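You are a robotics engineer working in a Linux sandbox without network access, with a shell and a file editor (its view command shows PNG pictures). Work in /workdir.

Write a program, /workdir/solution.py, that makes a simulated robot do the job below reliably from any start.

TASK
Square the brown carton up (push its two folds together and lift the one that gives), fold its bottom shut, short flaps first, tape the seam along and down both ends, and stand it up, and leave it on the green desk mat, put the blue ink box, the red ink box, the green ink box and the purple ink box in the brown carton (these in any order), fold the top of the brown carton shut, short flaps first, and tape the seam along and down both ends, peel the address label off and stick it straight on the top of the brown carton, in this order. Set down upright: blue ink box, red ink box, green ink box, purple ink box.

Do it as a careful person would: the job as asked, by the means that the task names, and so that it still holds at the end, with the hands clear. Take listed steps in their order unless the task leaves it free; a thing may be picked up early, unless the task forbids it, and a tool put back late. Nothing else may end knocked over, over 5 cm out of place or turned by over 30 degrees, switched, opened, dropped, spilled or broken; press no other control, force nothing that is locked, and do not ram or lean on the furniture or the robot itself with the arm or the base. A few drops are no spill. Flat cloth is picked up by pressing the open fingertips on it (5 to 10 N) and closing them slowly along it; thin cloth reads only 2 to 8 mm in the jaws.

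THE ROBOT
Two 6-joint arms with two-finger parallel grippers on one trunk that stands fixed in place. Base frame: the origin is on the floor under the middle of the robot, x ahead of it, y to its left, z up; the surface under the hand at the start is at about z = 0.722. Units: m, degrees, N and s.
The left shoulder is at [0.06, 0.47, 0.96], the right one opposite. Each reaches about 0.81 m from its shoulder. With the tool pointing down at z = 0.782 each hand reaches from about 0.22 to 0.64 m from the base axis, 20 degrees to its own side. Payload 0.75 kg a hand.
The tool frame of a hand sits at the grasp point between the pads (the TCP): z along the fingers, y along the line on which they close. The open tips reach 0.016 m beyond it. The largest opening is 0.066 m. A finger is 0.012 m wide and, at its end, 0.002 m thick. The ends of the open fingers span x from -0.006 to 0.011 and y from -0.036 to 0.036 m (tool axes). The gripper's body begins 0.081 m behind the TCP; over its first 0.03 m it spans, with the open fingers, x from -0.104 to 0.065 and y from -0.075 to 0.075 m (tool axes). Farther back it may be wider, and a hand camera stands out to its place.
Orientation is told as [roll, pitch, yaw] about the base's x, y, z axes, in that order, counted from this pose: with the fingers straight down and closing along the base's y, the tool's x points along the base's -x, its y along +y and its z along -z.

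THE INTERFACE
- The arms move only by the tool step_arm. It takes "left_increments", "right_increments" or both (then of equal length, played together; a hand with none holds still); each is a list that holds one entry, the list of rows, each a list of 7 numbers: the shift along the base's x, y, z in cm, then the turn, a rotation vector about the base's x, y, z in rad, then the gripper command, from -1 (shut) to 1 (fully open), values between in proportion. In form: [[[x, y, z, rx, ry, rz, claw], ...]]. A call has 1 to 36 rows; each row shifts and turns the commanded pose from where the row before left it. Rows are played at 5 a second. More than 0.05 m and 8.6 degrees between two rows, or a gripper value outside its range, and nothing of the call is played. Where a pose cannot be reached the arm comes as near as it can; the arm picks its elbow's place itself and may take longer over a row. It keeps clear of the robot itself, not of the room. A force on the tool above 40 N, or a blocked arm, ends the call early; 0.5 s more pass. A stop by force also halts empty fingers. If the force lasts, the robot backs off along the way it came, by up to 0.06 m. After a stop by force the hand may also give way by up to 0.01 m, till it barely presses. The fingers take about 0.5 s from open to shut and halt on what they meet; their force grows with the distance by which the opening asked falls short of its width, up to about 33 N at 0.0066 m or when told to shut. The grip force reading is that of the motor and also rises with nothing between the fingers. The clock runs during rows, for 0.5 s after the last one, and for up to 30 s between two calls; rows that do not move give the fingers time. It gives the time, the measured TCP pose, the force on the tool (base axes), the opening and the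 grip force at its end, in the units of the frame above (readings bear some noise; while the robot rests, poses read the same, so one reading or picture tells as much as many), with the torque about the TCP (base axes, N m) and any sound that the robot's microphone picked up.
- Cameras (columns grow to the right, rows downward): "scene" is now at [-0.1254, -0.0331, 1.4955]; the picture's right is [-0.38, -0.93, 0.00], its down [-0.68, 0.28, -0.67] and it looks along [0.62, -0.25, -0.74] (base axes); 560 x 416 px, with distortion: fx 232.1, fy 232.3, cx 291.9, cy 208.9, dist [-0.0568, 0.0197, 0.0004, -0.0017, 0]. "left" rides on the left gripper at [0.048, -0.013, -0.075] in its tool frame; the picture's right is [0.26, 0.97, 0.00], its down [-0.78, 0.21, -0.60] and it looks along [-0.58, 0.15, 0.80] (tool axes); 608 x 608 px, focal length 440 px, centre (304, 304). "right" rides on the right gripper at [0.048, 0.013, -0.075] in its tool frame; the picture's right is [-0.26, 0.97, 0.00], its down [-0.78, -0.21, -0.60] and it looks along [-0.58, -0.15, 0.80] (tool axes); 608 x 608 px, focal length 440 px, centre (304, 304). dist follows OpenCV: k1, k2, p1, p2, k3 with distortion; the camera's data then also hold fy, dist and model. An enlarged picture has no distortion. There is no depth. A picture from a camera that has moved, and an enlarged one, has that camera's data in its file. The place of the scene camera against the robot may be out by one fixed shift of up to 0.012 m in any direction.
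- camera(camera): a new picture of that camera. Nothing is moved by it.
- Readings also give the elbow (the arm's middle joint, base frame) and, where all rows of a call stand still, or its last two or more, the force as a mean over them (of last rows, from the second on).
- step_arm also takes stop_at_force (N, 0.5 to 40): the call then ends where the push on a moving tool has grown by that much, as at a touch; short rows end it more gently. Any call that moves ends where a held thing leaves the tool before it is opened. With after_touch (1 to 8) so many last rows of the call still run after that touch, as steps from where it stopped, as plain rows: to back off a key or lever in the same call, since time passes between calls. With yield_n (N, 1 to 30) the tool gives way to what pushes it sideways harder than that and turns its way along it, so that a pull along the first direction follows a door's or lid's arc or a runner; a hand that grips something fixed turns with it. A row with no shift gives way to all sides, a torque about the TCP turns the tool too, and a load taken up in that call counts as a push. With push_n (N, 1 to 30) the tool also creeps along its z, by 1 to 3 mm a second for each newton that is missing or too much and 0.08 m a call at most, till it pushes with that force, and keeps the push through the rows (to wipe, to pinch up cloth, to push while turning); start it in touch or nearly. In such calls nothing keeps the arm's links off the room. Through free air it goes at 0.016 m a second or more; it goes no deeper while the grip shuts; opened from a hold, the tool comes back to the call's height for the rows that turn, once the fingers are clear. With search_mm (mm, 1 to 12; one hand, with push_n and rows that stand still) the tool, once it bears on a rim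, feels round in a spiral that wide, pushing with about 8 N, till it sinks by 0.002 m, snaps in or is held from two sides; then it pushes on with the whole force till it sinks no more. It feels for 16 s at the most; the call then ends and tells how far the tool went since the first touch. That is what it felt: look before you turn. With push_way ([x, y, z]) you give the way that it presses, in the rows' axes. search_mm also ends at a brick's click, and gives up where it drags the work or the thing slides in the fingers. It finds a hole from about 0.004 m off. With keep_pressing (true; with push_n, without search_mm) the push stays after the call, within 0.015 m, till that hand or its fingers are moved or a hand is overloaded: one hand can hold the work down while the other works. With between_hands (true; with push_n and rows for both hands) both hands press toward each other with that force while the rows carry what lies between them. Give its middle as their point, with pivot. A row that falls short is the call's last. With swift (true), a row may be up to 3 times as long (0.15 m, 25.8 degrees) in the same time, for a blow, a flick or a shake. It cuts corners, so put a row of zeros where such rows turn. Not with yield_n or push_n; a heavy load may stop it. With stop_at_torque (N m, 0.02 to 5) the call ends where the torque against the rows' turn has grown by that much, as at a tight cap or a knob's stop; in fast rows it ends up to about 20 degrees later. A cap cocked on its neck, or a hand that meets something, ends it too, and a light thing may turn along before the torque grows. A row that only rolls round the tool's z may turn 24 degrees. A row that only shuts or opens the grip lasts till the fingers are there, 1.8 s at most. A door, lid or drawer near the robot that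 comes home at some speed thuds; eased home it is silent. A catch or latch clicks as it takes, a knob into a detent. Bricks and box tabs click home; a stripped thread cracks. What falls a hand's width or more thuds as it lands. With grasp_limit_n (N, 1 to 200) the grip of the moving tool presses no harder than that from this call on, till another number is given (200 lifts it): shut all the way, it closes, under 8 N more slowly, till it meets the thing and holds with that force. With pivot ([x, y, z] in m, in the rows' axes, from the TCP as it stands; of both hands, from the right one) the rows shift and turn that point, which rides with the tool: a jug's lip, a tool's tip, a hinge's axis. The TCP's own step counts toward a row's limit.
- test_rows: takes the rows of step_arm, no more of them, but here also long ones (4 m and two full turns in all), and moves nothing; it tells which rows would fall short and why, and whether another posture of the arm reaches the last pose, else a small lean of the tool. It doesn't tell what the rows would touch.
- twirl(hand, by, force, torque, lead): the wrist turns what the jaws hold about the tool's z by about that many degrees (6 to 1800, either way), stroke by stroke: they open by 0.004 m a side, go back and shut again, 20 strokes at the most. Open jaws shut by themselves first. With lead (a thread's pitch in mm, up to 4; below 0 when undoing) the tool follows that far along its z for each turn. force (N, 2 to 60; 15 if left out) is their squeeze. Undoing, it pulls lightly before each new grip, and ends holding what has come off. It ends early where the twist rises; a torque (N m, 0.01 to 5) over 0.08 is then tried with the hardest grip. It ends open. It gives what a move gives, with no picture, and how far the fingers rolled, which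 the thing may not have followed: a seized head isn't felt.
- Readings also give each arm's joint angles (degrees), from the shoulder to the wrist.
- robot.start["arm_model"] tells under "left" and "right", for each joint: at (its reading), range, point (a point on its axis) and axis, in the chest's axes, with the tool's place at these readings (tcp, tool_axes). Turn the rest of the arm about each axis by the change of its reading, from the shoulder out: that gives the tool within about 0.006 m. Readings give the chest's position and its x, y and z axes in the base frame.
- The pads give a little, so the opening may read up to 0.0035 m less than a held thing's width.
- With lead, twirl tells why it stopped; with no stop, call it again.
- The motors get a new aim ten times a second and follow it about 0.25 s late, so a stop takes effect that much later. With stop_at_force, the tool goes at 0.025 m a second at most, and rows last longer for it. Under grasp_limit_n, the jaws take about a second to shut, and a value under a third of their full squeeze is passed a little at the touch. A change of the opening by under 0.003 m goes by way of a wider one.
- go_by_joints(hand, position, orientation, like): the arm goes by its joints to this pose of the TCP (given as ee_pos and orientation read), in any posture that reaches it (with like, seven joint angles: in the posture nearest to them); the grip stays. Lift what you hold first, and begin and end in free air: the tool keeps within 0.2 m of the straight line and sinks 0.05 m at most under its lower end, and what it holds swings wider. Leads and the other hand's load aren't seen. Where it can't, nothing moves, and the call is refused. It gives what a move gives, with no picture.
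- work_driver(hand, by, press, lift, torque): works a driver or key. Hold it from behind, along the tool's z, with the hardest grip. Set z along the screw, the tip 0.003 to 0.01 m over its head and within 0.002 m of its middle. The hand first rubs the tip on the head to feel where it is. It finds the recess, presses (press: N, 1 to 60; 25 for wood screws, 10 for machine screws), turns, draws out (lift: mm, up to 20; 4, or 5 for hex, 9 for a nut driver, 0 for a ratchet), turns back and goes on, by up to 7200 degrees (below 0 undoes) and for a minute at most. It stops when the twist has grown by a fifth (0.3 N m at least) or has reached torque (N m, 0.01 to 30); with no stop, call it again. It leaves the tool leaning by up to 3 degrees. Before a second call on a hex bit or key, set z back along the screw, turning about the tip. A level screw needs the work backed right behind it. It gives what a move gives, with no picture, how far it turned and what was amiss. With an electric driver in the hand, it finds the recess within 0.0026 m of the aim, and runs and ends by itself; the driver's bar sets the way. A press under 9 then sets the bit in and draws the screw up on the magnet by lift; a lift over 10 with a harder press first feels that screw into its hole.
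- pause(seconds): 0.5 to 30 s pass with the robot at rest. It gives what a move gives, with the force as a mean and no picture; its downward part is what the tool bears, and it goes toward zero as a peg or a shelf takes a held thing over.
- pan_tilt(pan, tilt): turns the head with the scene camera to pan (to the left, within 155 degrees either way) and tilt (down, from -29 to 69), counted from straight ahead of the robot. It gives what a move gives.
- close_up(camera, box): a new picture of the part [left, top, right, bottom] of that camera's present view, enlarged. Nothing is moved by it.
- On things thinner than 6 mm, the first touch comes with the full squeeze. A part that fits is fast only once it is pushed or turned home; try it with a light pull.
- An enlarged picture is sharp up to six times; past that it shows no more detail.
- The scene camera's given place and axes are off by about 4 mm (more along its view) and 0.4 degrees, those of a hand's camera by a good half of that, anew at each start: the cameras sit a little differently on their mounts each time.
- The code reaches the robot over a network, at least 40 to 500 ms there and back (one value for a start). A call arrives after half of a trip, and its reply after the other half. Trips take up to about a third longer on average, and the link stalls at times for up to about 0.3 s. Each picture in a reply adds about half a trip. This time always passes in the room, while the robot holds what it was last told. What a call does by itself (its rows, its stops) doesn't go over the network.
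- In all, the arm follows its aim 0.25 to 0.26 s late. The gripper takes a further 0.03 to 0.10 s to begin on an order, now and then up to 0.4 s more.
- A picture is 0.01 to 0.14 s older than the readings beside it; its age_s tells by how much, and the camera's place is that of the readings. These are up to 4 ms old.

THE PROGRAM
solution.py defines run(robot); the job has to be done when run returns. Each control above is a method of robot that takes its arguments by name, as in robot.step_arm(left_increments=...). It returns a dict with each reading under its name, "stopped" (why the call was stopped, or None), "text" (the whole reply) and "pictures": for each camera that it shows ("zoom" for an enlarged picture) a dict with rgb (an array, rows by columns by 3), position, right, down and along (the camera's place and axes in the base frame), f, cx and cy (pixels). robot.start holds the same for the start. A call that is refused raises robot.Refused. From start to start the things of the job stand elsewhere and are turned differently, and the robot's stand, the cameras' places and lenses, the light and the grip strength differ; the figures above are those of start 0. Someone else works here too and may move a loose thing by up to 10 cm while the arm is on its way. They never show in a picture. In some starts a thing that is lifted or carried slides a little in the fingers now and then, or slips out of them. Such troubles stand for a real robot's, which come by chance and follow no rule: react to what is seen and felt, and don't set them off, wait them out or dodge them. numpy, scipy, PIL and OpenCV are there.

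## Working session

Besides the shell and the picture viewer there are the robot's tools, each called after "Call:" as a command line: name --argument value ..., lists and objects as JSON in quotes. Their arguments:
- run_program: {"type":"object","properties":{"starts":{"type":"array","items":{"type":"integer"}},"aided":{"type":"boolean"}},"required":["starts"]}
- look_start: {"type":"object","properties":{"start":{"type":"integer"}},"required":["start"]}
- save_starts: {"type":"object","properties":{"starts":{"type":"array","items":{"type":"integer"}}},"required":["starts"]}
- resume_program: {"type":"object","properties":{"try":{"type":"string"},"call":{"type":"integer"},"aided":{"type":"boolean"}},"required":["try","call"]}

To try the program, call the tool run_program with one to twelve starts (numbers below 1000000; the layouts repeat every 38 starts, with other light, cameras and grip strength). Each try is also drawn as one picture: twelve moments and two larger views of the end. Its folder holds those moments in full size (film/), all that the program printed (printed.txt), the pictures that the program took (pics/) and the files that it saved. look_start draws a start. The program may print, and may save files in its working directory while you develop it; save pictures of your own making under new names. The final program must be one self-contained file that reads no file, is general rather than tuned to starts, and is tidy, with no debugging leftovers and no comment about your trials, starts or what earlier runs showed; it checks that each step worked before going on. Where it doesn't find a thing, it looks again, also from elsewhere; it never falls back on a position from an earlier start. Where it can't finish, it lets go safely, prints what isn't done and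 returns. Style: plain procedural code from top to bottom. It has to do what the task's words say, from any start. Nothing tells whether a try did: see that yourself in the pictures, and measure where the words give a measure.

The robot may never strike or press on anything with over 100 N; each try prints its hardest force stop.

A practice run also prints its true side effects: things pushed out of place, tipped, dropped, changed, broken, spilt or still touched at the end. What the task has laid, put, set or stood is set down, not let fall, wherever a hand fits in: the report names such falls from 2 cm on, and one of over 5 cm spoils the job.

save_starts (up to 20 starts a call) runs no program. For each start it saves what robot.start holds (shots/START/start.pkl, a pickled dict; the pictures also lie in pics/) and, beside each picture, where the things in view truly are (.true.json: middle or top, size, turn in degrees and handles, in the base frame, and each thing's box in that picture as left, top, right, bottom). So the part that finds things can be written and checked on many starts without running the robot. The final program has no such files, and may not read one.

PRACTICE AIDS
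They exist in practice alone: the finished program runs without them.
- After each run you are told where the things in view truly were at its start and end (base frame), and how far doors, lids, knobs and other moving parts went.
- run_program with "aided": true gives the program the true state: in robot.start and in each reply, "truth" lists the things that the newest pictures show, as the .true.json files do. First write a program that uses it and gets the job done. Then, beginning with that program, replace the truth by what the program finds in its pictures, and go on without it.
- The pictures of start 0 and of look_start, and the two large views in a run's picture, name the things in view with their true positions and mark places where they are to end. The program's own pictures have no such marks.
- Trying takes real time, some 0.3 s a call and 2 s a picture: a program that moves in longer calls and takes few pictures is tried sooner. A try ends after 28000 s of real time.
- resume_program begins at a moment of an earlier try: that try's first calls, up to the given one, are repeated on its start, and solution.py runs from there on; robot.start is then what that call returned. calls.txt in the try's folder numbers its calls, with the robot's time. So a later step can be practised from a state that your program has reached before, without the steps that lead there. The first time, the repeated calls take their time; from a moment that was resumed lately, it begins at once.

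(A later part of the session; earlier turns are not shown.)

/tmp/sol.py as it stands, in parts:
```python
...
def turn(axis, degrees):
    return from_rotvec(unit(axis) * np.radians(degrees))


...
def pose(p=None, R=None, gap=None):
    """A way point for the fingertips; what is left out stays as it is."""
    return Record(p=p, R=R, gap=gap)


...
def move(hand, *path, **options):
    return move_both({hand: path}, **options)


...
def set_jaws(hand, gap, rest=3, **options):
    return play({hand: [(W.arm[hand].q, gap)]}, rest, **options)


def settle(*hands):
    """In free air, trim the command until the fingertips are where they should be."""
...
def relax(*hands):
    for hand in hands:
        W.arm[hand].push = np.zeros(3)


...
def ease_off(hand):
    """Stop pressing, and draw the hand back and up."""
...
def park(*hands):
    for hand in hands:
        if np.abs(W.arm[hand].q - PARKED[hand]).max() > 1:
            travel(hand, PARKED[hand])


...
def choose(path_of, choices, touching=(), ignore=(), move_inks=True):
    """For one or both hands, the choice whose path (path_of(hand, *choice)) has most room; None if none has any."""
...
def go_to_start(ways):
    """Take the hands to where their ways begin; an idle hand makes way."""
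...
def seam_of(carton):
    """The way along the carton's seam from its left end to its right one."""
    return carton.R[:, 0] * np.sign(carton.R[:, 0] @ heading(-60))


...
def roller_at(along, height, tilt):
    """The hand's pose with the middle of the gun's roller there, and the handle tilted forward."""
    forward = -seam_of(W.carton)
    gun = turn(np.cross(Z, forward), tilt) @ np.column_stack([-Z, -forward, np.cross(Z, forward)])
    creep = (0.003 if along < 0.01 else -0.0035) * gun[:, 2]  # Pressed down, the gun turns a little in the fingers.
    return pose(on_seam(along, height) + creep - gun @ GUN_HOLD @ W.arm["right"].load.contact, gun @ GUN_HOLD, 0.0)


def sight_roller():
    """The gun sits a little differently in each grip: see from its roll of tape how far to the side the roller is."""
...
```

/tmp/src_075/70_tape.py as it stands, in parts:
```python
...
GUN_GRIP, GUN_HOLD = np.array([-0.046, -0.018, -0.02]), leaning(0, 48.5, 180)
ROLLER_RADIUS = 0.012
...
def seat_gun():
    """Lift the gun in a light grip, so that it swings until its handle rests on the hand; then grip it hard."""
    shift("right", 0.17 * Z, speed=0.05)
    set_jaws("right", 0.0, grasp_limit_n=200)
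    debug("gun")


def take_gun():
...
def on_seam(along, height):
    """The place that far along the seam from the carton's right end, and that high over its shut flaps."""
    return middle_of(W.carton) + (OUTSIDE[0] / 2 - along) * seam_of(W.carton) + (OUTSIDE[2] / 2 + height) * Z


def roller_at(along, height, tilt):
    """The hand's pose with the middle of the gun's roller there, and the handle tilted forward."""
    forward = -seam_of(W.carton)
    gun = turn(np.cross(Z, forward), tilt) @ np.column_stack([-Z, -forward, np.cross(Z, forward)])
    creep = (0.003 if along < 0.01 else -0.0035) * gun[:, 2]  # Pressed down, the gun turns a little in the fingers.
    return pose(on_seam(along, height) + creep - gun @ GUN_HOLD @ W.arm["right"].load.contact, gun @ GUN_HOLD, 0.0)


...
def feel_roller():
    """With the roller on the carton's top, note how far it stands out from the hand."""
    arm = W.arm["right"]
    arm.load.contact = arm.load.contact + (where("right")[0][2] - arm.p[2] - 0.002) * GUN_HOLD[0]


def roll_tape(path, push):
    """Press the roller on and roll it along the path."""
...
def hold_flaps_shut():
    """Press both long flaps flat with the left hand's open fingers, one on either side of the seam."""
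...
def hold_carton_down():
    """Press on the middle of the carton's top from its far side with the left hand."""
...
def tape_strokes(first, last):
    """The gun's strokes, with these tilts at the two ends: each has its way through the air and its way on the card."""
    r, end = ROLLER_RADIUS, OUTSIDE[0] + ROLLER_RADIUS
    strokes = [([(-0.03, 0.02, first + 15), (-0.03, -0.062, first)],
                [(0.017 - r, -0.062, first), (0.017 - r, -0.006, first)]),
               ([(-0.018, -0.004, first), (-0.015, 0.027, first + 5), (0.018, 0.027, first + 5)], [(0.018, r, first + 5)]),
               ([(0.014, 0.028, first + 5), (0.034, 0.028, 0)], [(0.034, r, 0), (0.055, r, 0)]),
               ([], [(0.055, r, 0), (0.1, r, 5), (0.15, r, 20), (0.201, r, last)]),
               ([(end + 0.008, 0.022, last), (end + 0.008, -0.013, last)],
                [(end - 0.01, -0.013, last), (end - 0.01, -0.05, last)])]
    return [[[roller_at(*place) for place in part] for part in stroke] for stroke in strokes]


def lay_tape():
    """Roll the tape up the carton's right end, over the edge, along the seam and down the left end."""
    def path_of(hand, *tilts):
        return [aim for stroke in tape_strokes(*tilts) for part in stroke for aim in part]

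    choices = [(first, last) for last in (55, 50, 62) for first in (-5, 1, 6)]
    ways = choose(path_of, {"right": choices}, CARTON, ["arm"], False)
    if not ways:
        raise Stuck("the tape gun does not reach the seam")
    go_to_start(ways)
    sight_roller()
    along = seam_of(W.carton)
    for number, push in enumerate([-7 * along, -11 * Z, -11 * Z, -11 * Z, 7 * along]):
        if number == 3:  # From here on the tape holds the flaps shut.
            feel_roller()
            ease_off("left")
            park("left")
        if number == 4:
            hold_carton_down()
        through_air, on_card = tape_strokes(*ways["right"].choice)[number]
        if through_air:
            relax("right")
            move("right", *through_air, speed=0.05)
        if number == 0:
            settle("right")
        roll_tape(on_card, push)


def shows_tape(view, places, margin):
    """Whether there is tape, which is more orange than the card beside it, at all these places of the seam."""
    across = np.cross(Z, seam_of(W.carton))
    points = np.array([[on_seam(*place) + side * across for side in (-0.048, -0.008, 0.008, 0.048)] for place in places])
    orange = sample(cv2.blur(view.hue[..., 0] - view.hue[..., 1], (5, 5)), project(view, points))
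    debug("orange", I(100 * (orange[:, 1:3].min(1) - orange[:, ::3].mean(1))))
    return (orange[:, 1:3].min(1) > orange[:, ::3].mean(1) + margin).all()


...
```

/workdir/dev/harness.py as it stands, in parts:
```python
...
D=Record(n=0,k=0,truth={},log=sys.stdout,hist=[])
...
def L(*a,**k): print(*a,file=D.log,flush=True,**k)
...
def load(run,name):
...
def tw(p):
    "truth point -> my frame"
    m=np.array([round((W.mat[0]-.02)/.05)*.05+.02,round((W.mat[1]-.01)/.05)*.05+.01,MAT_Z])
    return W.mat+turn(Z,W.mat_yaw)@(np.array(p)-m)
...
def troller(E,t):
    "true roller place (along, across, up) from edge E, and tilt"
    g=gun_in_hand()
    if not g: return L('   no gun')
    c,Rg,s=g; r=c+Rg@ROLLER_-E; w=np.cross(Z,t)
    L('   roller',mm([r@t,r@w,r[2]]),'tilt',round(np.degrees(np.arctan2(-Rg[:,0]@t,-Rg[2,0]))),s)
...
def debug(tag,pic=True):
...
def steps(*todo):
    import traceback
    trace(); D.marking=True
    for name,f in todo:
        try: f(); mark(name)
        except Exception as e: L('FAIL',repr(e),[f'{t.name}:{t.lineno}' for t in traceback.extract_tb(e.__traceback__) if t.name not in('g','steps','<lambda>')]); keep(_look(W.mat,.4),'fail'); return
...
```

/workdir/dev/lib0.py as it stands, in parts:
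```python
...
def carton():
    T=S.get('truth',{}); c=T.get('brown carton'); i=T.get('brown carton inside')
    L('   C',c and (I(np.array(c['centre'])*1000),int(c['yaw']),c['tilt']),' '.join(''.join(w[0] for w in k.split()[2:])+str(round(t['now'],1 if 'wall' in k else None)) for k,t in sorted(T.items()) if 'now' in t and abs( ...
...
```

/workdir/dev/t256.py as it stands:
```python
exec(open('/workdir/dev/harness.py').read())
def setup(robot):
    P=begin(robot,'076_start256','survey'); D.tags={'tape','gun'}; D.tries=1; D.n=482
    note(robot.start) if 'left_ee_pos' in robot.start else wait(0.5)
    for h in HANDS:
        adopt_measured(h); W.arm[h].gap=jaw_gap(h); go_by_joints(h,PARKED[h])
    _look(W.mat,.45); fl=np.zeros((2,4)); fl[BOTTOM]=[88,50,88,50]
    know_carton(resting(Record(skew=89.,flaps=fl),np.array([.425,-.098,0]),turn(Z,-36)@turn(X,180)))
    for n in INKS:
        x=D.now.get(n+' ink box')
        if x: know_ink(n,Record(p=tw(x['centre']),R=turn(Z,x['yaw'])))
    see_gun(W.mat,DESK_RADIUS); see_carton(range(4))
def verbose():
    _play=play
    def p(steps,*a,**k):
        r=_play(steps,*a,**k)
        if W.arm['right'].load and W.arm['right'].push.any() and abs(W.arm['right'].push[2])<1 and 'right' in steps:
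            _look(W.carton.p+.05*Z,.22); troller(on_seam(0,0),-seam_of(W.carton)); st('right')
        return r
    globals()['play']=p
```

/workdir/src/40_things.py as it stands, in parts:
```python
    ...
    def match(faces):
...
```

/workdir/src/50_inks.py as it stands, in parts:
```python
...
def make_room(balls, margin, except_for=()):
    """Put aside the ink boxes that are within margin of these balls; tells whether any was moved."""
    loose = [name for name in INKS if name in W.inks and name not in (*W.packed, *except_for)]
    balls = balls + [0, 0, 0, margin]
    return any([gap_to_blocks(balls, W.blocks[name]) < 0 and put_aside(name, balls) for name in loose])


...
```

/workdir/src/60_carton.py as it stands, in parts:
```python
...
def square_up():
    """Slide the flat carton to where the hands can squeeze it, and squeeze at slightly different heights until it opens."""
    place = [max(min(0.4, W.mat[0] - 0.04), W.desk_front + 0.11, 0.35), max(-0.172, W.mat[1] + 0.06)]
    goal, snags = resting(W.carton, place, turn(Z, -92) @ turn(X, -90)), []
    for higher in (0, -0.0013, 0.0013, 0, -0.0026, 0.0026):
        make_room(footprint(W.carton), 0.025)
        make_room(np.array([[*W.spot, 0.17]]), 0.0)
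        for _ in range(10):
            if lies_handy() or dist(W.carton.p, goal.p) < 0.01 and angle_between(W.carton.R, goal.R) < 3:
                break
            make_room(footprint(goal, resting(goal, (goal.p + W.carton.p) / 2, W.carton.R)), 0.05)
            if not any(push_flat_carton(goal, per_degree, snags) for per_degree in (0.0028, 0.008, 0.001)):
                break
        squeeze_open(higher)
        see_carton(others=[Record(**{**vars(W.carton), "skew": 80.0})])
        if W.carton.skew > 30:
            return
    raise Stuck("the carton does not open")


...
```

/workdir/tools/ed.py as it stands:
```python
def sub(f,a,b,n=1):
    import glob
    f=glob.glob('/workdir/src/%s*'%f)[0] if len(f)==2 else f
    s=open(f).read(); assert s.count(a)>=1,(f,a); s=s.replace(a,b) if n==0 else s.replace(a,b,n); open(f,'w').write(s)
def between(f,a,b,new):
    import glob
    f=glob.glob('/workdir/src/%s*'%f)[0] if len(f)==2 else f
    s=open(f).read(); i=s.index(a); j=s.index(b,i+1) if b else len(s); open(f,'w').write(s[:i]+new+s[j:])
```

Call:
resume_program --try "075_start256" --call 482 --aided true

```text
start 256: the program ran to its end; ended at 1000 s after 70 calls; force stops 0; side effects: ink carton back bottom is still touched; wp gun is still touched; picture: runs/078_start256/film.png
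truly, at the start (base frame, m): brown carton middle [0.449, -0.015, 0.724], turned -97.0 degrees; green desk mat top [0.42, -0.09, 0.722], turned -90.0 degrees; blue ink box middle [0.296, 0.148, 0.751], turned -164.0 degrees; brown carton inside top [0.399, -0.009, 0.795], turned -97.0 degrees; red ink box middle [0.299, 0.253, 0.751], turned -2.0 degrees; green ink box middle [0.468, 0.159, 0.751], turned -91.0 degrees; purple ink box middle [0.402, 0.25, 0.751], turned -151.0 degrees; address label middle [0.531, 0.234, 0.795], turned -86.0 degrees; brown carton front bottom flap middle [0.358, -0.004, 0.724], turned to 0.0 degrees (shut 90.0, open 0.0); brown carton left bottom flap middle [0.365, 0.025, 0.73], turned to 0.0 degrees (shut 90.0, open 0.0); brown carton back bottom flap middle [0.342, -0.143, 0.733], turned to 0.0 degrees (shut 90.0, open 0.0); brown carton left wall middle [0.452, 0.015, 0.73], turned to 2.0 degrees (shut 90.0, open 0.0); brown carton back wall middle [0.433, -0.154, 0.733], turned to 178.0 degrees (shut 90.0, open 0.0); label feeder middle [0.572, 0.237, 0.757], turned -86.0 degrees; brown carton left top flap middle [0.539, 0.005, 0.73], turned to 0.0 degrees (shut 90.0, open 0.0); brown carton front top flap middle [0.539, -0.025, 0.724], turned to 0.0 degrees (shut 90.0, open 0.0)
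truly, at the end (base frame, m): brown carton middle [0.384, -0.156, 0.848], turned -35.0 degrees; blue ink box middle [0.451, 0.284, 0.751], turned 179.0 degrees; brown carton inside top [0.425, -0.097, 0.898], turned -35.0 degrees; red ink box middle [0.304, 0.28, 0.751], turned -27.0 degrees; green ink box middle [0.268, 0.242, 0.751], turned -78.0 degrees; purple ink box middle [0.353, 0.286, 0.751], turned 178.0 degrees; address label middle [0.534, 0.249, 0.795], turned -92.0 degrees; brown carton back bottom flap middle [0.447, -0.068, 0.904], turned to 90.4 degrees (shut 90.0, open 0.0); brown carton front bottom flap middle [0.404, -0.127, 0.904], turned to 90.2 degrees (shut 90.0, open 0.0); brown carton left bottom flap middle [0.372, -0.059, 0.899], turned to 91.2 degrees (shut 90.0, open 0.0); brown carton right bottom flap middle [0.48, -0.135, 0.899], turned to 91.3 degrees (shut 90.0, open 0.0); brown carton back wall middle [0.468, -0.039, 0.848], turned to 90.4 degrees (shut 90.0, open 0.0); red tape gun middle [0.272, 0.0, 0.968], turned -46.0 degrees; brown carton left wall middle [0.343, -0.038, 0.848], turned to 89.6 degrees (shut 90.0, open 0.0); brown carton right wall middle [0.509, -0.156, 0.848], turned to 89.6 degrees (shut 90.0, open 0.0); brown carton left top flap middle [0.343, -0.038, 0.761], turned to 0.2 degrees (shut 90.0, open 0.0)
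truly, parts that move: brown carton front bottom flap turns from 90 (shut) to 0 (open) degrees: 0 at the start, 0 to 90.3 on the way, 90.2 at the end; brown carton left bottom flap turns from 90 (shut) to 0 (open) degrees: 0 at the start, 0 to 91.2 on the way, 91.2 at the end; brown carton back bottom flap turns from 90 (shut) to 0 (open) degrees: 0 at the start, 0 to 90.4 on the way, 90.4 at the end; brown carton left wall turns from 90 (shut) to 0 (open) degrees: 2 at the start, 2 to 89.6 on the way, 89.6 at the end; brown carton back wall turns from 90 (shut) to 0 (open) degrees: 178 at the start, 90.4 to 178 on the way, 90.4 at the end; brown carton left top flap turns from 90 (shut) to 0 (open) degrees: 0 at the start, 0 to 0.2 on the way, 0.2 at the end; brown carton front top flap turns from 90 (shut) to 0 (open) degrees: 0 at the start, -1.4 to 0 on the way, -0.1 at the end; brown carton right bottom flap turns from 90 (shut) to 0 (open) degrees: 87.3 at the start, 87.3 to 91.3 on the way, 91.3 at the end
```

```bash
cd /workdir; cut -c1-150 runs/078_start256/log.txt
```

```text
487 choose hold_flaps_shut l(0,50,0) r1.00 0s
489 carton 427 -96 -34 err 1 -1 -1 y1.5 t0 skew 89/90 flaps 89 49 88 48 / 87 48 87 53 (- -1 0 3) q 82 1 1 x1
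491 bear 0 0 0
492 tape l e 1 2 1 F 0 0 24 | r e 0 0 0 F -2 1 -2 | 426 -95 848 y-35 up 0 0 -90 s89.6 90 90 90 90
== mark hold call 493 t 899.5
493 choose path_to_gun r(12,0) r1.00 0s
495 red tape gun 475 -421 749 err 1 -1 0 y-1 tilt0
502 gun grip -44 -18 -22 b48 tw-0 gap 21.9/20N
== mark gun call 503 t 918.6
503 choose run r(-10,55) r1.00 0s
503 choose run r(-15,55) r1.00 0s
503 choose run None 0s
503 choose run None 0s
503 choose run None 0s
503 choose run None 0s
503 choose run r(-5,62) r1.00 0s
503 choose run r(-5,68) r1.00 0s
503 choose run r(-5,75) r1.00 0s
503 choose run r(-5,82) r1.00 0s
== mark reach call 504 t 920.0
504 choose lay_tape r(-5,55) r1.00 0s
507 orange aside -0 q 0.77
   roller -10 -5 -63 tilt 0 grip -44 -18 -22 b48 tw7 gap 23.6/20N
513  r p 564 -158 1027 e -1 0 1 | 1 1 -2 F 19 2 -3 g 23.6 P -6 4 0
   roller -9 -1 -64 tilt 2 grip -46 -19 -22 b47 tw8 gap 23.9/21N
515  r p 558 -154 1028 e -1 1 2 | 1 1 -1 F 18 2 -2 g 23.9 P -6 4 0
   roller -9 1 -64 tilt 3 grip -45 -20 -22 b47 tw9 gap 24.1/20N
517  r p 554 -153 1027 e 0 -2 1 | 1 0 -1 F 18 2 -3 g 24.1 P -6 4 0
517 bear -10 7 0
   roller -9 1 -64 tilt 3 grip -45 -20 -22 b47 tw9 gap 24.1/20N
518 tape l e 0 0 2 F 0 2 27 | r e 0 -2 1 F 18 2 -3 | 426 -95 848 y-35 up 0 0 -90 s89.6 90 90 90 90
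  !! 519 step_arm heard: rip, rip
   roller -9 2 -7 tilt 3 grip -46 -20 -21 b47 tw9 gap 24.5/20N
520  r p 551 -151 1085 e -3 1 3 | 1 1 0 F -4 -8 -9 g 24.5 P -6 4 0
   roller -9 2 -6 tilt 3 grip -45 -20 -21 b47 tw9 gap 24.5/20N
521 tape l e 1 0 2 F -1 0 27 | r e -3 1 3 F -4 -8 -9 | 426 -95 848 y-35 up 0 0 -90 s89.6 90 90 90 90
  !! 523 step_arm heard: rip
523 bear 0 0 0
   roller 10 1 13 tilt 1 grip -47 -18 -23 b46 tw0 gap 21.9/19N
524 tape l e 1 0 2 F 1 -1 26 | r e 2 -4 2 F 12 6 6 | 426 -95 848 y-35 up 0 0 -90 s89.6 90 90 90 90
  !! 526 step_arm heard: rip
526 bear 0 0 0
   roller 28 5 14 tilt 1 grip -48 -18 -23 b45 tw-1 gap 21.9/19N
527 tape l e 1 0 1 F 1 0 27 | r e 1 -4 2 F 9 6 6 | 426 -95 848 y-35 up 0 0 -90 s89.6 90 90 90 90
  !! 528 step_arm heard: rip
   roller 43 5 13 tilt 1 grip -47 -18 -23 b45 tw-0 gap 21.9/19N
529 tape l e 1 0 1 F 0 0 27 | r e 4 -7 2 F 11 4 6 | 426 -95 848 y-35 up 0 0 -90 s89.6 90 90 90 90
533 bear 0 0 0
   roller 45 6 14 tilt 1 grip -47 -19 -23 b45 tw-1 gap 21.9/19N
534 tape l e -1 -1 0 F 6 0 3 | r e 3 -7 2 F 6 2 3 | 426 -95 848 y-35 up 0 0 -90 s89.6 90 90 90 90
  !! 535 step_arm heard: rip, rip, rip, rip
  !! 536 step_arm heard: rip, rip, rip
   roller 196 10 11 tilt 58 grip -47 -17 -25 b44 tw6 gap 23.2/20N
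537 tape l e -2 -1 -1 F 3 0 2 | r e 2 -1 -7 F 0 -7 0 | 425 -96 848 y-35 up 0 0 -90 s89.6 90 90 90 90
537 choose hold_carton_down l(0.015,0.11,70,58) r1.00 0s
540 bear 0 0 0
  !! 542 step_arm heard: rip
   roller 227 17 -29 tilt 46 grip -50 -14 -27 b41 tw-10 gap 24.3/20N
543  r p 255 58 1033 e 8 -3 6 | 0 -1 0 F -4 15 -5 g 24.3 P 6 -4 0
   roller 229 19 -33 tilt 44 grip -51 -14 -28 b40 tw-12 gap 25.1/20N
545  r p 257 55 1033 e 2 0 7 | 0 -1 1 F -4 14 -4 g 25.1 P 6 -4 0
  !! 546 step_arm heard: snap
   roller 229 21 -33 tilt 43 grip -51 -14 -28 b39 tw-12 gap 25.3/20N
547  r p 259 54 1034 e 0 1 7 | 0 -1 1 F -5 17 -3 g 25.3 P 6 -4 0
547 bear 12 -8 0
   roller 229 21 -33 tilt 43 grip -51 -14 -28 b39 tw-12 gap 25.3/20N
548 tape l e 1 -1 3 F 5 -4 25 | r e 0 1 7 F -5 17 -3 | 426 -96 848 y-35 up 0 0 -90 s89.6 91 90 91 90
   roller 232 30 -73 tilt 43 grip -52 -12 -28 b36 tw-13 gap 26.0/20N
550  r p 260 53 995 e 1 0 6 | 0 -1 1 F -5 5 1 g 26.0 P 6 -4 0
   roller 232 30 -73 tilt 43 grip -52 -12 -28 b36 tw-13 gap 26.0/20N
551 tape l e 0 -1 2 F 4 -3 25 | r e 1 0 6 F -5 5 1 | 426 -96 848 y-35 up 0 0 -90 s89.6 91 90 91 90
== mark tape call 552 t 1000.4
```

```bash
cd /workdir; python3 - <<'E'
import glob,re,numpy as np
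rows=[]
for f in glob.glob('runs/07[012]_*/log.txt'):
    for l in open(f):
        m=re.match(r'\s+roller (\S+) (\S+) (\S+) tilt (\S+) grip.* b(\S+) tw(\S+) gap (\S+)/(\d+)N',l)
        if m: rows.append([float(x) for x in m.groups()])
R=np.array(rows)
for nm,sel in (('first lo',(R[:,0]<0)&(R[:,2]<-45)),('first hi',(R[:,0]<0)&(R[:,2]>-25)),('top end',(R[:,0]>180)&(R[:,2]>0)),('last hi',(R[:,0]>210)&(R[:,2]<0)&(R[:,2]>-45)),('last lo',(R[:,0]>210)&(R[:,2]<-45))):
    for lo,hi in ((0,24),(24,29),(29,33),(33,50)):
        S=R[sel&(R[:,7]>=lo)&(R[:,7]<hi)]
        if len(S): print(nm,lo,hi,len(S),' '.join(f"{k} {S[:,i].mean():.0f}[{S[:,i].min():.0f},{S[:,i].max():.0f}]" for i,k in ((1,'across'),(2,'z'),(3,'tilt'),(4,'b'),(5,'tw'))))
E
sed -n 1,80p tools/dry.py | cut -c1-220; cat tools/dryall.sh; nproc
```

```text
first lo 0 24 11 across -6[-14,-2] z -64[-70,-61] tilt 1[0,4] b 49[48,50] tw 7[6,9]
first lo 24 29 5 across -1[-7,3] z -63[-64,-63] tilt -0[-1,1] b 50[48,52] tw 6[5,6]
first lo 29 33 13 across -6[-11,-2] z -65[-71,-60] tilt 1[0,6] b 49[49,51] tw 6[5,7]
first lo 33 50 9 across -4[-8,-1] z -66[-70,-61] tilt 1[-1,6] b 50[49,51] tw 6[5,7]
first hi 0 24 11 across -4[-13,2] z -9[-16,-4] tilt 2[1,4] b 49[47,50] tw 8[7,10]
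first hi 24 29 5 across -1[-9,2] z -6[-8,-4] tilt 0[-1,1] b 50[49,53] tw 6[5,7]
first hi 29 33 12 across -5[-11,-1] z -9[-17,-5] tilt 2[0,7] b 50[48,51] tw 6[5,7]
first hi 33 50 10 across -3[-8,-1] z -10[-17,-5] tilt 1[0,6] b 49[49,51] tw 6[5,7]
top end 0 24 10 across 5[-2,10] z 10[8,12] tilt 57[56,58] b 46[43,47] tw 6[5,6]
top end 24 29 6 across 2[-6,6] z 10[8,12] tilt 58[56,59] b 48[46,50] tw 5[3,6]
top end 29 33 13 across -4[-10,3] z 10[8,12] tilt 57[56,59] b 47[45,49] tw 4[3,6]
top end 33 50 9 across -2[-7,2] z 10[8,12] tilt 57[56,58] b 47[46,48] tw 4[3,5]
last hi 0 24 11 across 13[-3,24] z -33[-37,-29] tilt 44[42,47] b 42[37,46] tw -11[-13,-8]
last hi 24 29 5 across -1[-13,9] z -29[-33,-26] tilt 48[45,49] b 47[43,52] tw -8[-10,-7]
last hi 29 33 12 across -5[-12,1] z -28[-31,-25] tilt 48[47,49] b 46[45,49] tw -8[-9,-7]
last hi 33 50 10 across -4[-12,1] z -27[-31,-25] tilt 48[47,49] b 47[44,49] tw -7[-8,-7]
last lo 0 24 11 across 17[6,32] z -71[-76,-68] tilt 44[43,46] b 40[34,44] tw -12[-14,-10]
last lo 24 29 5 across -0[-13,12] z -68[-71,-66] tilt 48[45,49] b 47[42,52] tw -8[-11,-7]
last lo 29 33 15 across -3[-11,1] z -66[-71,-62] tilt 48[47,49] b 46[44,49] tw -8[-9,-7]
last lo 33 50 7 across -4[-11,1] z -65[-68,-63] tilt 48[47,49] b 46[44,49] tw -7[-8,-6]
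"dry run of the whole plan on ideal arms without vision: dry.py layouts.. [-v]"
import sys,os,glob,pickle,json,io,time,traceback
sys.path.insert(0,'/workdir/dev'); os.makedirs('/tmp/dry',exist_ok=True); os.chdir('/tmp/dry')
import harness as H, numpy as np
from harness import *
V='-v' in sys.argv
class Fake:
    class Refused(Exception): pass
    t=0
    def __getattr__(s,name):
        def f(**kw):
            r=dict(W.reading); r['stopped']=None; r.pop('heard',None); D.n+=1
            s.t+=.3+kw.get('seconds',.5)+max([len(v[0])/5 for k,v in kw.items() if 'increments' in k]+[0])
            for h in HANDS:
                q=W.arm[h].q
                if name=='go_by_joints' and kw['hand']==h: q=np.delete(kw['like'],2)*JOINT_SIGN[h]
                r[h+'_joint angles']=np.insert(q*JOINT_SIGN[h],2,0); r[h+'_finger_gap']=W.arm[h].gap
            r['clock']=round(s.t+time.process_time()-s.c0)
            return r
        return f
GUN={0:(-8,-328,6),1:(67,-322,27),2:(11,-295,9),4:(2,-303,12),6:(21,-310,14),8:(65,-326,8),11:(46,-313,4),12:(44,-322,12),14:(44,-318,23),19:(46,-309,20),21:(61,-315,16),25:(32,-310,16),26:(57,-334,8),29:(55,-329,18),34:
def layout(s):
    T={}
    for f in glob.glob(f'/workdir/shots/{s}/pics/*.true.json'):
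        t=json.load(open(f)); T.update({x['name']:x for x in (t if isinstance(t,list) else t['things'])})
    load('057_start8','survey'); W.gun=None; W.robot=Fake(); W.robot.c0=time.process_time(); D.n=0
    m=np.array(T['green desk mat']['top']); d=m-W.mat; W.mat,W.mat_yaw=m,0; W.blocks['sheet'][0].centre+=d
    W.desk_front,W.desk_left=m[0]-.19,m[1]+.406
    if 'brown carton' not in T:
        i=T['brown carton inside']; T['brown carton']=dict(centre=np.array(i['top'])+.05*heading(i['yaw']+90),yaw=i['yaw'])
    th=lambda k,o=0:Record(p=np.array(T[k]['centre']),R=turn(Z,T[k]['yaw']+o))
    def search(what,*a):
        if 'flat' in what: c=th('brown carton'); return resting(Record(skew=2.,flaps=np.zeros((2,4))),c.p,c.R@turn(X,-90))
        if 'gun' in what and W.gun: return W.gun
        if 'gun' in what: return th('red tape gun') if 'red tape gun' in T else (lambda g:Record(p=m+[g[0]/1000,g[1]/1000,.027],R=turn(Z,g[2])))(GUN.get(s,rng.uniform([-10,-334,3],[70,-295,27])))
        if 'label' in what: return th('address label',90) if 'address label' in T else Record(p=m+[.11,.3,.073],R=np.eye(3))
        n=what.split()[1]
        if n in W.inks: return W.inks[n]
        if n+' ink box' in T: return th(n+' ink box')
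        return Record(p=max(free_places(.04),key=lambda p:min(dist(p,t['centre']) for k,t in T.items() if 'ink' in k)*(p[1]>m[1]+.25)),R=np.eye(3))
    H.search=search; H.find_desk_edges=lambda v:(W.desk_front,W.desk_left); W.blocks['unknown']=[]
    for n in INKS: del W.blocks[n]
    H.survey()
rng=np.random.default_rng(0); last=[None]; NP=[0]
def see_carton(flaps=(),others=(),**k):
    who=sys._getframe(1).f_code.co_name; c=W.carton
    if who=='push_flat_carton':
        if last[0] is None: last[0]=sys._getframe(1).f_locals['way'].choice; return
        point,way,length=last[0][:3]; last[0]=None; NP[0]+=1
        centre=c.p+.07*c.R[:,0]; point=at_height(point-centre,0); spin=0
        for _ in range(round(length/.015)):
            lever=turn(Z,spin)@point; t=.015*np.cross(lever,way)[2]/(.13**2+lever@lever); centre,spin=centre+.015*way-t*np.cross(Z,lever),spin+np.degrees(t)
        R=turn(Z,spin+NOISE*rng.normal()*length*40)@c.R; c=resting(c,centre-.07*R[:,0]+NOISE*rng.normal(size=3)*length*.07,R); L('pushed',mm(c.p),round(yaw_of(R[:,0])))
    if others and c.skew==2:
        r=dist(right_fold(2)[:2],SHOULDER['right'][:2]); NP.append(round(r*1000))
        if r>.46: raise Stuck('soft r%.3f %s %d'%(r,mm(c.p),yaw_of(c.R[:,0])))
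        c.skew=88.
    if who in('carry','release_flaps','drag_carton','square_up'):
        c=placed(c,NOISE*rng.normal(size=3)*[.004,.004,1.5])
        if flaps: c.flaps[upper_end(c),list(flaps)]+=NOISE*(rng.normal(size=len(flaps))*2+4*np.sign(flap_angles(flaps)))
    know_carton(c)
ARG=dict(a.split('=') for a in sys.argv if '=' in a); NOISE=float(ARG.get('noise',1)); SEED=int(ARG.get('seed',0)); SHOVE=float(ARG.get('shove',0))
H.see_carton=see_carton; H.holds_ink=H.holds_gun=H.shows_tape=lambda *a:True; H.look=H.hand_look=lambda *a:None; H.label_over_carton=lambda p,s,share:None if share==.4 else 0.; H.sight_roller=lambda:None
H._wrap('choose',H._chosen); D.tries=1
for s in ([int(a) for a in sys.argv[1:] if a.isdigit()] or range(38)) if __name__=='__main__' else ():
    D.log=sys.stdout if V else io.StringIO(); rng=np.random.default_rng(s+100*SEED); layout(s); out=[]; NP[:]=[0]
    for _ in range(99*(SHOVE>0)):
        c=placed(W.carton,rng.uniform(-1,1,3)*[SHOVE,SHOVE,100*SHOVE])
        if gap_to_blocks(footprint(c),obstacles('desk',*CARTON))>.005 and c.p[0]>W.desk_front+.1: know_carton(c); break
    for name,f in H.part(None,ARG.get('upto','end')):
        try: t0=W.reading['clock'] if out else 0; f(); wait(.5); out.append(f"{name}{W.reading['clock']-t0}"); L('==',name)
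        except Stuck as e:
            out=[f"FAIL {name} {e}",*[f'{t.name}:{t.lineno}' for t in traceback.extract_tb(e.__traceback__)[1:] if t.name not in('g','<lambda>')]]
            if not V: out+=['\n']+[l[:260] for l in D.log.getvalue().split('\n')[-3:] if 'why' in l]
            break
    print(s,W.reading['clock'],*((mm(W.spot[:2]),'ov',round(1000*overhang(W.spot,TAPING_YAW))) if 'spot' in ARG else ()),*(NP if 'upto' in ARG else ()),*(out if V or 'FAIL' in out[0] or len(sys.argv)==2 else ()),flush=Tr
cd /workdir; (python3 tools/dry.py $(seq 0 2 37) $@ > /tmp/d0.txt 2>&1 & python3 tools/dry.py $(seq 1 2 37) $@ > /tmp/d1.txt 2>&1; wait); sort -n /tmp/d0.txt /tmp/d1.txt | grep -v 'FAIL\|why' | grep . | tr '\n' ';'; echo; grep -h -A1 FAIL /tmp/d0.txt /tmp/d1.txt | grep 'FAIL\|why' | cut -c1-200 | head -24; date
2
```

```bash
cd /workdir; python3 - <<'E'
import sys; sys.path.insert(0,'tools')
from ed import *
sub('70','''    set_jaws("right", 0.0, grasp_limit_n=200)
    debug("gun")''','''    set_jaws("right", 0.0, grasp_limit_n=200)
    W.arm["right"].load.slack = np.clip((27 - W.reading["right_grip_force"]) / 6, 0, 1.3)  # 0 in a firm grip.
    debug("gun")''')
sub('70','''    creep = (0.003 if along < 0.01 else -0.0035) * gun[:, 2]  # Pressed down, the gun turns a little in the fingers.
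    return pose(on_seam(along, height) + creep - gun @ GUN_HOLD @ W.arm["right"].load.contact, gun @ GUN_HOLD, 0.0)''',
'''    load = W.arm["right"].load  # Pressed on, the gun creeps round in the fingers, the more so in a slack grip.
    creep = 0.006 if along < 0.01 else -0.0035 - load.slack * np.interp(along, (0.05, 0.201, 0.205), (0, 0.004, 0.012))
    return pose(on_seam(along, height) + creep * gun[:, 2] - gun @ GUN_HOLD @ load.contact, gun @ GUN_HOLD, 0.0)''')
between('70','''    r, end = ROLLER_RADIUS''','''    return [[[roller_at''','''    r, end, upright = ROLLER_RADIUS, OUTSIDE[0] + ROLLER_RADIUS, max(first + 5, 0)
    strokes = [([(-0.03, 0.02, first + 15), (-0.03, -0.062, first)],
                [(0.017 - r, -0.062, first), (0.017 - r, -0.006, first)]),
               ([(-0.018, -0.004, first), (-0.015, 0.027, upright), (0.018, 0.027, upright)], [(0.018, r, upright)]),
               ([(0.014, 0.028, upright), (0.034, 0.028, 0)], [(0.034, r, 0), (0.055, r, 0)]),
               ([], [(0.055, r, 0), (0.1, r, 5), (0.15, r, 20), (0.201, r, min(last, 55))]),
               ([(end + 0.008, 0.022, last), (end + 0.008, -0.013, last)],
                [(end - 0.01, -0.013, last), (end - 0.01, -0.05, last)])]
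''')
sub('70','''    choices = [(first, last) for last in (55, 50, 62) for first in (-5, 1, 6)]''',
'''    slack = W.arm["right"].load.slack
    choices = [(first, last) for last in (55 + 9 * slack, 57, 50, 62) for first in (-5 - 5 * slack, -3, 1, 6)]''')
between('70','''    along = seam_of(W.carton)
    for number''','''def shows_tape''','''    for force in (7, 8.5, 10):  # Tape that has stuck is heard to come off its roll.
        stroke(0, -force * seam_of(W.carton))
        if str(W.reading.get("heard")).count("rip") > 1:
            break
    stroke(1, -11 * Z)
    stroke(2, -11 * Z)
    feel_roller()
    ease_off("left")  # From here on the tape holds the flaps shut.
    park("left")
    stroke(3, -11 * Z)
    hold_carton_down()
    stroke(4, 7 * seam_of(W.carton))


''')
sub('70','''        return [aim for stroke in tape_strokes(*tilts) for part in stroke for aim in part]
''','''        return [aim for parts in tape_strokes(*tilts) for part in parts for aim in part]

    def stroke(number, push):
        through_air, on_card = tape_strokes(*ways["right"].choice)[number]
        if through_air:
            relax("right")
            move("right", *through_air, speed=0.05)
        if number == 0:
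            settle("right")
        roll_tape(on_card, push)
''')
sub('60','''        make_room(np.array([[*W.spot, 0.17]]), 0.0)
''','''        make_room(np.array([[*W.spot, 0.17], [*(W.spot + 0.06 * X), 0.17]]), 0.0)
''')
E
sed -n '/^def tape_strokes/,/^def shows_tape/p' src/70_tape.py | head -70
cat > solution.py <<'E'
exec(open('/workdir/dev/t256.py').read())
def run(robot):
    setup(robot); verbose(); D.tags=set()
    _s=seat_gun
    def weak():
        _s(); set_jaws('right',0.0,grasp_limit_n=17.5)
    def second():
        globals()['seat_gun']=weak; park(*HANDS); hold_flaps_shut(); take_gun(); lay_tape()
    steps(('tape',tape_seam),('two',second))
E
(python3 tools/dry.py 36 -v upto=long > /tmp/d36.txt 2>&1 &)
```

```text
def tape_strokes(first, last):
    """The gun's strokes, with these tilts at the two ends: each has its way through the air and its way on the card."""
    r, end, upright = ROLLER_RADIUS, OUTSIDE[0] + ROLLER_RADIUS, max(first + 5, 0)
    strokes = [([(-0.03, 0.02, first + 15), (-0.03, -0.062, first)],
                [(0.017 - r, -0.062, first), (0.017 - r, -0.006, first)]),
               ([(-0.018, -0.004, first), (-0.015, 0.027, upright), (0.018, 0.027, upright)], [(0.018, r, upright)]),
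               ([(0.014, 0.028, upright), (0.034, 0.028, 0)], [(0.034, r, 0), (0.055, r, 0)]),
               ([], [(0.055, r, 0), (0.1, r, 5), (0.15, r, 20), (0.201, r, min(last, 55))]),
               ([(end + 0.008, 0.022, last), (end + 0.008, -0.013, last)],
                [(end - 0.01, -0.013, last), (end - 0.01, -0.05, last)])]
    return [[[roller_at(*place) for place in part] for part in stroke] for stroke in strokes]


def lay_tape():
    """Roll the tape up the carton's right end, over the edge, along the seam and down the left end."""
    def path_of(hand, *tilts):
        return [aim for parts in tape_strokes(*tilts) for part in parts for aim in part]

    def stroke(number, push):
        through_air, on_card = tape_strokes(*ways["right"].choice)[number]
        if through_air:
            relax("right")
            move("right", *through_air, speed=0.05)
        if number == 0:
            settle("right")
        roll_tape(on_card, push)

    slack = W.arm["right"].load.slack
    choices = [(first, last) for last in (55 + 9 * slack, 57, 50, 62) for first in (-5 - 5 * slack, -3, 1, 6)]
    ways = choose(path_of, {"right": choices}, CARTON, ["arm"], False)
    if not ways:
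        raise Stuck("the tape gun does not reach the seam")
    go_to_start(ways)
    sight_roller()
    for force in (7, 8.5, 10):  # Tape that has stuck is heard to come off its roll.
        stroke(0, -force * seam_of(W.carton))
        if str(W.reading.get("heard")).count("rip") > 1:
            break
    stroke(1, -11 * Z)
    stroke(2, -11 * Z)
    feel_roller()
    ease_off("left")  # From here on the tape holds the flaps shut.
    park("left")
    stroke(3, -11 * Z)
    hold_carton_down()
    stroke(4, 7 * seam_of(W.carton))


def shows_tape(view, places, margin):
```

Call:
resume_program --try "075_start256" --call 482 --aided true

```text
start 256: the program ran to its end; ended at 952 s after 40 calls; force stops 0; side effects: ink carton back bottom is still touched; ink carton front bottom is still touched; wp gun is still touched; picture: runs/079_start256/film.png
truly, at the start (base frame, m): brown carton middle [0.449, -0.015, 0.724], turned -97.0 degrees; green desk mat top [0.42, -0.09, 0.722], turned -90.0 degrees; blue ink box middle [0.296, 0.148, 0.751], turned -164.0 degrees; brown carton inside top [0.399, -0.009, 0.795], turned -97.0 degrees; red ink box middle [0.299, 0.253, 0.751], turned -2.0 degrees; green ink box middle [0.468, 0.159, 0.751], turned -91.0 degrees; purple ink box middle [0.402, 0.25, 0.751], turned -151.0 degrees; address label middle [0.531, 0.234, 0.795], turned -86.0 degrees; brown carton front bottom flap middle [0.358, -0.004, 0.724], turned to 0.0 degrees (shut 90.0, open 0.0); brown carton left bottom flap middle [0.365, 0.025, 0.73], turned to 0.0 degrees (shut 90.0, open 0.0); brown carton back bottom flap middle [0.342, -0.143, 0.733], turned to 0.0 degrees (shut 90.0, open 0.0); brown carton left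 wall middle [0.452, 0.015, 0.73], turned to 2.0 degrees (shut 90.0, open 0.0); brown carton back wall middle [0.433, -0.154, 0.733], turned to 178.0 degrees (shut 90.0, open 0.0); label feeder middle [0.572, 0.237, 0.757], turned -86.0 degrees; brown carton left top flap middle [0.539, 0.005, 0.73], turned to 0.0 degrees (shut 90.0, open 0.0); brown carton front top flap middle [0.539, -0.025, 0.724], turned to 0.0 degrees (shut 90.0, open 0.0)
truly, at the end (base frame, m): brown carton middle [0.385, -0.153, 0.848], turned -36.0 degrees; blue ink box middle [0.451, 0.284, 0.751], turned 179.0 degrees; red ink box middle [0.304, 0.28, 0.751], turned -27.0 degrees; green ink box middle [0.268, 0.242, 0.751], turned -78.0 degrees; purple ink box middle [0.353, 0.286, 0.751], turned 178.0 degrees; address label middle [0.534, 0.249, 0.795], turned -92.0 degrees; brown carton front bottom flap middle [0.406, -0.124, 0.904], turned to 90.3 degrees (shut 90.0, open 0.0); brown carton back bottom flap middle [0.449, -0.066, 0.904], turned to 90.3 degrees (shut 90.0, open 0.0); brown carton left bottom flap middle [0.373, -0.056, 0.9], turned to 90.0 degrees (shut 90.0, open 0.0); brown carton right bottom flap middle [0.481, -0.133, 0.9], turned to 90.0 degrees (shut 90.0, open 0.0); red tape gun middle [0.562, -0.19, 0.975], turned -117.0 degrees; brown carton left wall middle [0.345, -0.035, 0.848], turned to 89.6 degrees (shut 90.0, open 0.0); brown carton front top flap middle [0.385, -0.153, 0.757], turned to -0.8 degrees (shut 90.0, open 0.0); brown carton left top flap middle [0.345, -0.036, 0.761], turned to 0.2 degrees (shut 90.0, open 0.0); carton leaflet middle [0.759, -0.154, 0.853], turned -90.0 degrees; label feeder middle [0.575, 0.248, 0.757], turned -92.0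 degrees
truly, parts that move: brown carton front bottom flap turns from 90 (shut) to 0 (open) degrees: 0 at the start, 0 to 90.3 on the way, 90.3 at the end; brown carton left bottom flap turns from 90 (shut) to 0 (open) degrees: 0 at the start, 0 to 90 on the way, 90 at the end; brown carton back bottom flap turns from 90 (shut) to 0 (open) degrees: 0 at the start, 0 to 90.3 on the way, 90.3 at the end; brown carton left wall turns from 90 (shut) to 0 (open) degrees: 2 at the start, 2 to 89.6 on the way, 89.6 at the end; brown carton back wall turns from 90 (shut) to 0 (open) degrees: 178 at the start, 90.4 to 178 on the way, 90.4 at the end; brown carton left top flap turns from 90 (shut) to 0 (open) degrees: 0 at the start, 0 to 0.2 on the way, 0.2 at the end; brown carton front top flap turns from 90 (shut) to 0 (open) degrees: 0 at the start, -1.4 to 0 on the way, -0.8 at the end; brown carton right bottom flap turns from 90 (shut) to 0 (open) degrees: 87.3 at the start, 87.3 to 90 on the way, 90 at the end
```

```bash
cd /workdir; cut -c1-150 runs/079_start256/log.txt; cut -c1-150 /tmp/d36.txt
```

```text
487 choose hold_flaps_shut l(0,50,0) r1.00 0s
489 carton 425 -95 -34 err -2 1 -1 y1.2 t0 skew 88/90 flaps 89 47 90 48 / 87 48 87 53 (- -1 0 3) q 81 2 0 x1
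491 bear 0 0 0
491 choose path_to_gun r(12,0) r1.00 0s
493 red tape gun 475 -420 749 err 1 -1 0 y-1 tilt0
499 choose lay_tape r(-10.7,65.3) r1.00 0s
502 orange aside 1 q 0.82
   roller -13 1 -64 tilt -5 grip -44 -19 -22 b47 tw8 gap 23.9/20N
508  r p 575 -167 1022 e -1 2 1 | 1 2 -1 F 19 2 -3 g 23.9 P -6 4 0
   roller -12 2 -65 tilt -3 grip -44 -20 -22 b47 tw9 gap 24.5/20N
510  r p 569 -165 1022 e 0 -1 2 | 1 1 -2 F 19 2 -3 g 24.5 P -6 4 0
   roller -11 2 -65 tilt -2 grip -44 -21 -21 b47 tw10 gap 25.1/20N
512  r p 565 -163 1022 e 1 -1 2 | 1 1 -1 F 19 1 -3 g 25.1 P -6 4 0
   roller -12 4 -66 tilt -2 grip -44 -21 -21 b47 tw11 gap 25.3/20N
514  r p 563 -162 1022 e 2 -3 2 | 1 1 -1 F 18 2 -3 g 25.3 P -6 4 0
514 bear -15 10 0
   roller -10 5 -8 tilt -1 grip -44 -21 -21 b46 tw11 gap 25.6/20N
516  r p 559 -159 1080 e -2 1 4 | 0 0 0 F -8 -8 -10 g 25.6 P -6 4 0
   roller -12 0 -68 tilt -4 grip -47 -21 -24 b47 tw10 gap 24.9/20N
519  r p 572 -162 1022 e -3 7 2 | 2 2 -1 F 20 1 -2 g 24.9 P -7 5 0
   roller -11 7 -71 tilt 0 grip -49 -23 -23 b45 tw13 gap 26.8/20N
521  r p 559 -154 1023 e -4 6 2 | 1 1 -1 F 17 2 -3 g 26.8 P -7 5 0
FAIL Stuck('the right hand does not meet what it should press on') ['tape_seam:224', 'lay_tape:185', 'stroke:175', 'roll_tape:112', 'bear_on:196']
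0 choose path_to_ink l(0,0,0.066) r1.00 0s
5 choose set_ink_down l(331 181 751,180,0.085) r1.00 0s
10 choose path_to_ink r(0,42,0.066) r0.87 0s
16 choose set_ink_down r(287 1 753,90,0.085) r1.00 0s
21 choose path_to_ink l(0,0,0.066) r1.00 0s
27 choose set_ink_down l(386 181 751,0,0.085) r1.00 0s
32 choose path_to_folds None 0s
32 choose push_flat_carton None 0s
32 choose push_flat_carton r(570 -351 722,-766 643 0,0.09,0,0) r1.00 0s
pushed 406 -143 796 -100
39 choose path_to_folds None 0s
39 choose push_flat_carton None 0s
39 choose push_flat_carton r(522 -202 722,-771 636 0,0.03,0,0) r1.00 0s
pushed 376 -133 796 -95
45 choose path_to_folds l(45,90,0) r0.45 r(30,90,0) r1.00 0s
45 choose path_to_folds l(45,90,0) r0.45 r(30,90,0) r1.00 0s
45 choose path_to_ink l(0,0,0.066) r1.00 0s
51 choose set_ink_down l(320 106 751,-45,0.085) r1.00 0s
56 choose path_to_folds l(45,90,0) r1.00 r(30,90,0) r1.00 0s
== square
94 choose carry l(56,10,0.012) r1.00 r(70,0,0.012) r1.00 1s
112 choose bend_flaps l(50,0,-1) r0.33 r(50,0,1) r0.33 1s
141 choose carry l(63,0,0.012) r1.00 r(49,-20,0.012) r1.00 0s
159 choose bend_flaps l(50,20,1) r1.00 r(50,20,1) r1.00 0s
180 choose bend_flaps r(50,20,1) r1.00 0s
== long
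36 445 2 311 square220 long225
```

```bash
cd /workdir; cat > solution.py <<'E'
exec(open('/workdir/dev/t256.py').read())
def run(robot):
    setup(robot); D.tags=set()
    def rips(): return str(W.reading.get('heard')).count('rip')
    def attempt(kind,tilt):
        def at(a,h):
            p=roller_at(a,h,tilt)
            if kind=='side':
                c=p.p+p.R@W.arm['right'].load.contact; s=turn(seam_of(W.carton),SIDE); return pose(c+s@(p.p-c),s@p.R,0.0)
            return p
        relax('right'); h0=-.008 if kind=='down' else -.058; n=0; push=-7*seam_of(W.carton)
        move('right',at(-.03,h0),speed=.12); settle('right')
        if kind=='dab':
            for h in (-.054,-.034,-.014):
                W.arm['right'].push=push; move('right',at(.009,h),speed=.12,rest=1); n+=rips()
                if h<-.02: relax('right'); move('right',at(-.02,h+.02),speed=.12); n+=rips()
        else:
            a0,a1=(.001,.017) if kind=='ramp' else (.009,.009)
            W.arm['right'].push=push; move('right',at(a0,h0),speed=.03,rest=1); n+=rips()
            move('right',at(a1,-.066-h0),speed=.03,rest=1); n+=rips()
        _look(W.carton.p+.05*Z,.22); L('##',kind,tilt,'rips',n); troller(on_seam(0,0),-seam_of(W.carton))
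        relax('right'); move('right',at(-.03,-.03),speed=.1)
        if n: move('right',roller_at(-.03,.1,15),speed=.15); move('right',roller_at(-.035,.02,10),speed=.15)
        return n>1
    def trial():
        global SIDE
        ways=choose(lambda h,*t:[a for s in tape_strokes(*t) for p in s for a in p],{'right':[(-5,55)]},CARTON,['arm'],False)
        go_to_start(ways); sight_roller()
        R=roller_at(0,0,0).R; SIDE=max((15,-15),key=lambda a:-(turn(seam_of(W.carton),a)@R)[2,2])
        V=[('roll',3),('roll',9),('ramp',0),('dab',0),('down',0),('side',0)]
        for g in (18.5,16.5,14.5):
            set_jaws('right',0.0,grasp_limit_n=g); L('#### grip',g); keepv=[]
            for v in V:
                try:
                    if attempt(*v): keepv.append(v)
                except Stuck as e: L(v,e)
            V=keepv
    steps(('hold',hold_flaps_shut),('gun',take_gun),('t',trial))
E
```

```text
(no output)
```

Call:
resume_program --try "075_start256" --call 482 --aided true

```text
start 256: the program ran to its end; ended at 1044 s after 109 calls; force stops 0; side effects: ink carton back bottom is still touched; ink carton front bottom is still touched; wp gun is still touched; picture: runs/080_start256/film.png
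truly, at the start (base frame, m): brown carton middle [0.449, -0.015, 0.724], turned -97.0 degrees; green desk mat top [0.42, -0.09, 0.722], turned -90.0 degrees; blue ink box middle [0.296, 0.148, 0.751], turned -164.0 degrees; brown carton inside top [0.399, -0.009, 0.795], turned -97.0 degrees; red ink box middle [0.299, 0.253, 0.751], turned -2.0 degrees; green ink box middle [0.468, 0.159, 0.751], turned -91.0 degrees; purple ink box middle [0.402, 0.25, 0.751], turned -151.0 degrees; address label middle [0.531, 0.234, 0.795], turned -86.0 degrees; brown carton front bottom flap middle [0.358, -0.004, 0.724], turned to 0.0 degrees (shut 90.0, open 0.0); brown carton left bottom flap middle [0.365, 0.025, 0.73], turned to 0.0 degrees (shut 90.0, open 0.0); brown carton back bottom flap middle [0.342, -0.143, 0.733], turned to 0.0 degrees (shut 90.0, open 0.0); brown carton left wall middle [0.452, 0.015, 0.73], turned to 2.0 degrees (shut 90.0, open 0.0); brown carton back wall middle [0.433, -0.154, 0.733], turned to 178.0 degrees (shut 90.0, open 0.0); label feeder middle [0.572, 0.237, 0.757], turned -86.0 degrees; brown carton left top flap middle [0.539, 0.005, 0.73], turned to 0.0 degrees (shut 90.0, open 0.0); brown carton front top flap middle [0.539, -0.025, 0.724], turned to 0.0 degrees (shut 90.0, open 0.0)
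truly, at the end (base frame, m): brown carton middle [0.381, -0.155, 0.848], turned -36.0 degrees; blue ink box middle [0.451, 0.284, 0.751], turned 179.0 degrees; red ink box middle [0.304, 0.28, 0.751], turned -27.0 degrees; green ink box middle [0.268, 0.242, 0.751], turned -78.0 degrees; purple ink box middle [0.353, 0.286, 0.751], turned 178.0 degrees; address label middle [0.534, 0.249, 0.795], turned -92.0 degrees; brown carton back bottom flap middle [0.445, -0.068, 0.904], turned to 90.3 degrees (shut 90.0, open 0.0); brown carton front bottom flap middle [0.402, -0.126, 0.904], turned to 90.3 degrees (shut 90.0, open 0.0); brown carton left bottom flap middle [0.37, -0.058, 0.9], turned to 90.1 degrees (shut 90.0, open 0.0); brown carton right bottom flap middle [0.477, -0.135, 0.9], turned to 90.1 degrees (shut 90.0, open 0.0); brown carton back wall middle [0.466, -0.039, 0.848], turned to 90.4 degrees (shut 90.0, open 0.0); red tape gun middle [0.577, -0.217, 0.991], turned -86.0 degrees; brown carton left wall middle [0.341, -0.037, 0.848], turned to 89.6 degrees (shut 90.0, open 0.0); brown carton right wall middle [0.506, -0.156, 0.848], turned to 89.6 degrees (shut 90.0, open 0.0); brown carton front top flap middle [0.382, -0.154, 0.757], turned to 1.0 degrees (shut 90.0, open 0.0); brown carton left top flap middle [0.341, -0.037, 0.761], turned to 0.2 degrees (shut 90.0, open 0.0)
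truly, parts that move: brown carton front bottom flap turns from 90 (shut) to 0 (open) degrees: 0 at the start, 0 to 90.3 on the way, 90.3 at the end; brown carton left bottom flap turns from 90 (shut) to 0 (open) degrees: 0 at the start, 0 to 90.1 on the way, 90.1 at the end; brown carton back bottom flap turns from 90 (shut) to 0 (open) degrees: 0 at the start, 0 to 90.3 on the way, 90.3 at the end; brown carton left wall turns from 90 (shut) to 0 (open) degrees: 2 at the start, 2 to 89.6 on the way, 89.6 at the end; brown carton back wall turns from 90 (shut) to 0 (open) degrees: 178 at the start, 90.4 to 178 on the way, 90.4 at the end; brown carton left top flap turns from 90 (shut) to 0 (open) degrees: 0 at the start, 0 to 0.2 on the way, 0.2 at the end; brown carton front top flap turns from 90 (shut) to 0 (open) degrees: 0 at the start, -1.4 to 1.7 on the way, 1 at the end; brown carton right bottom flap turns from 90 (shut) to 0 (open) degrees: 87.3 at the start, 87.3 to 90.1 on the way, 90.1 at the end
```

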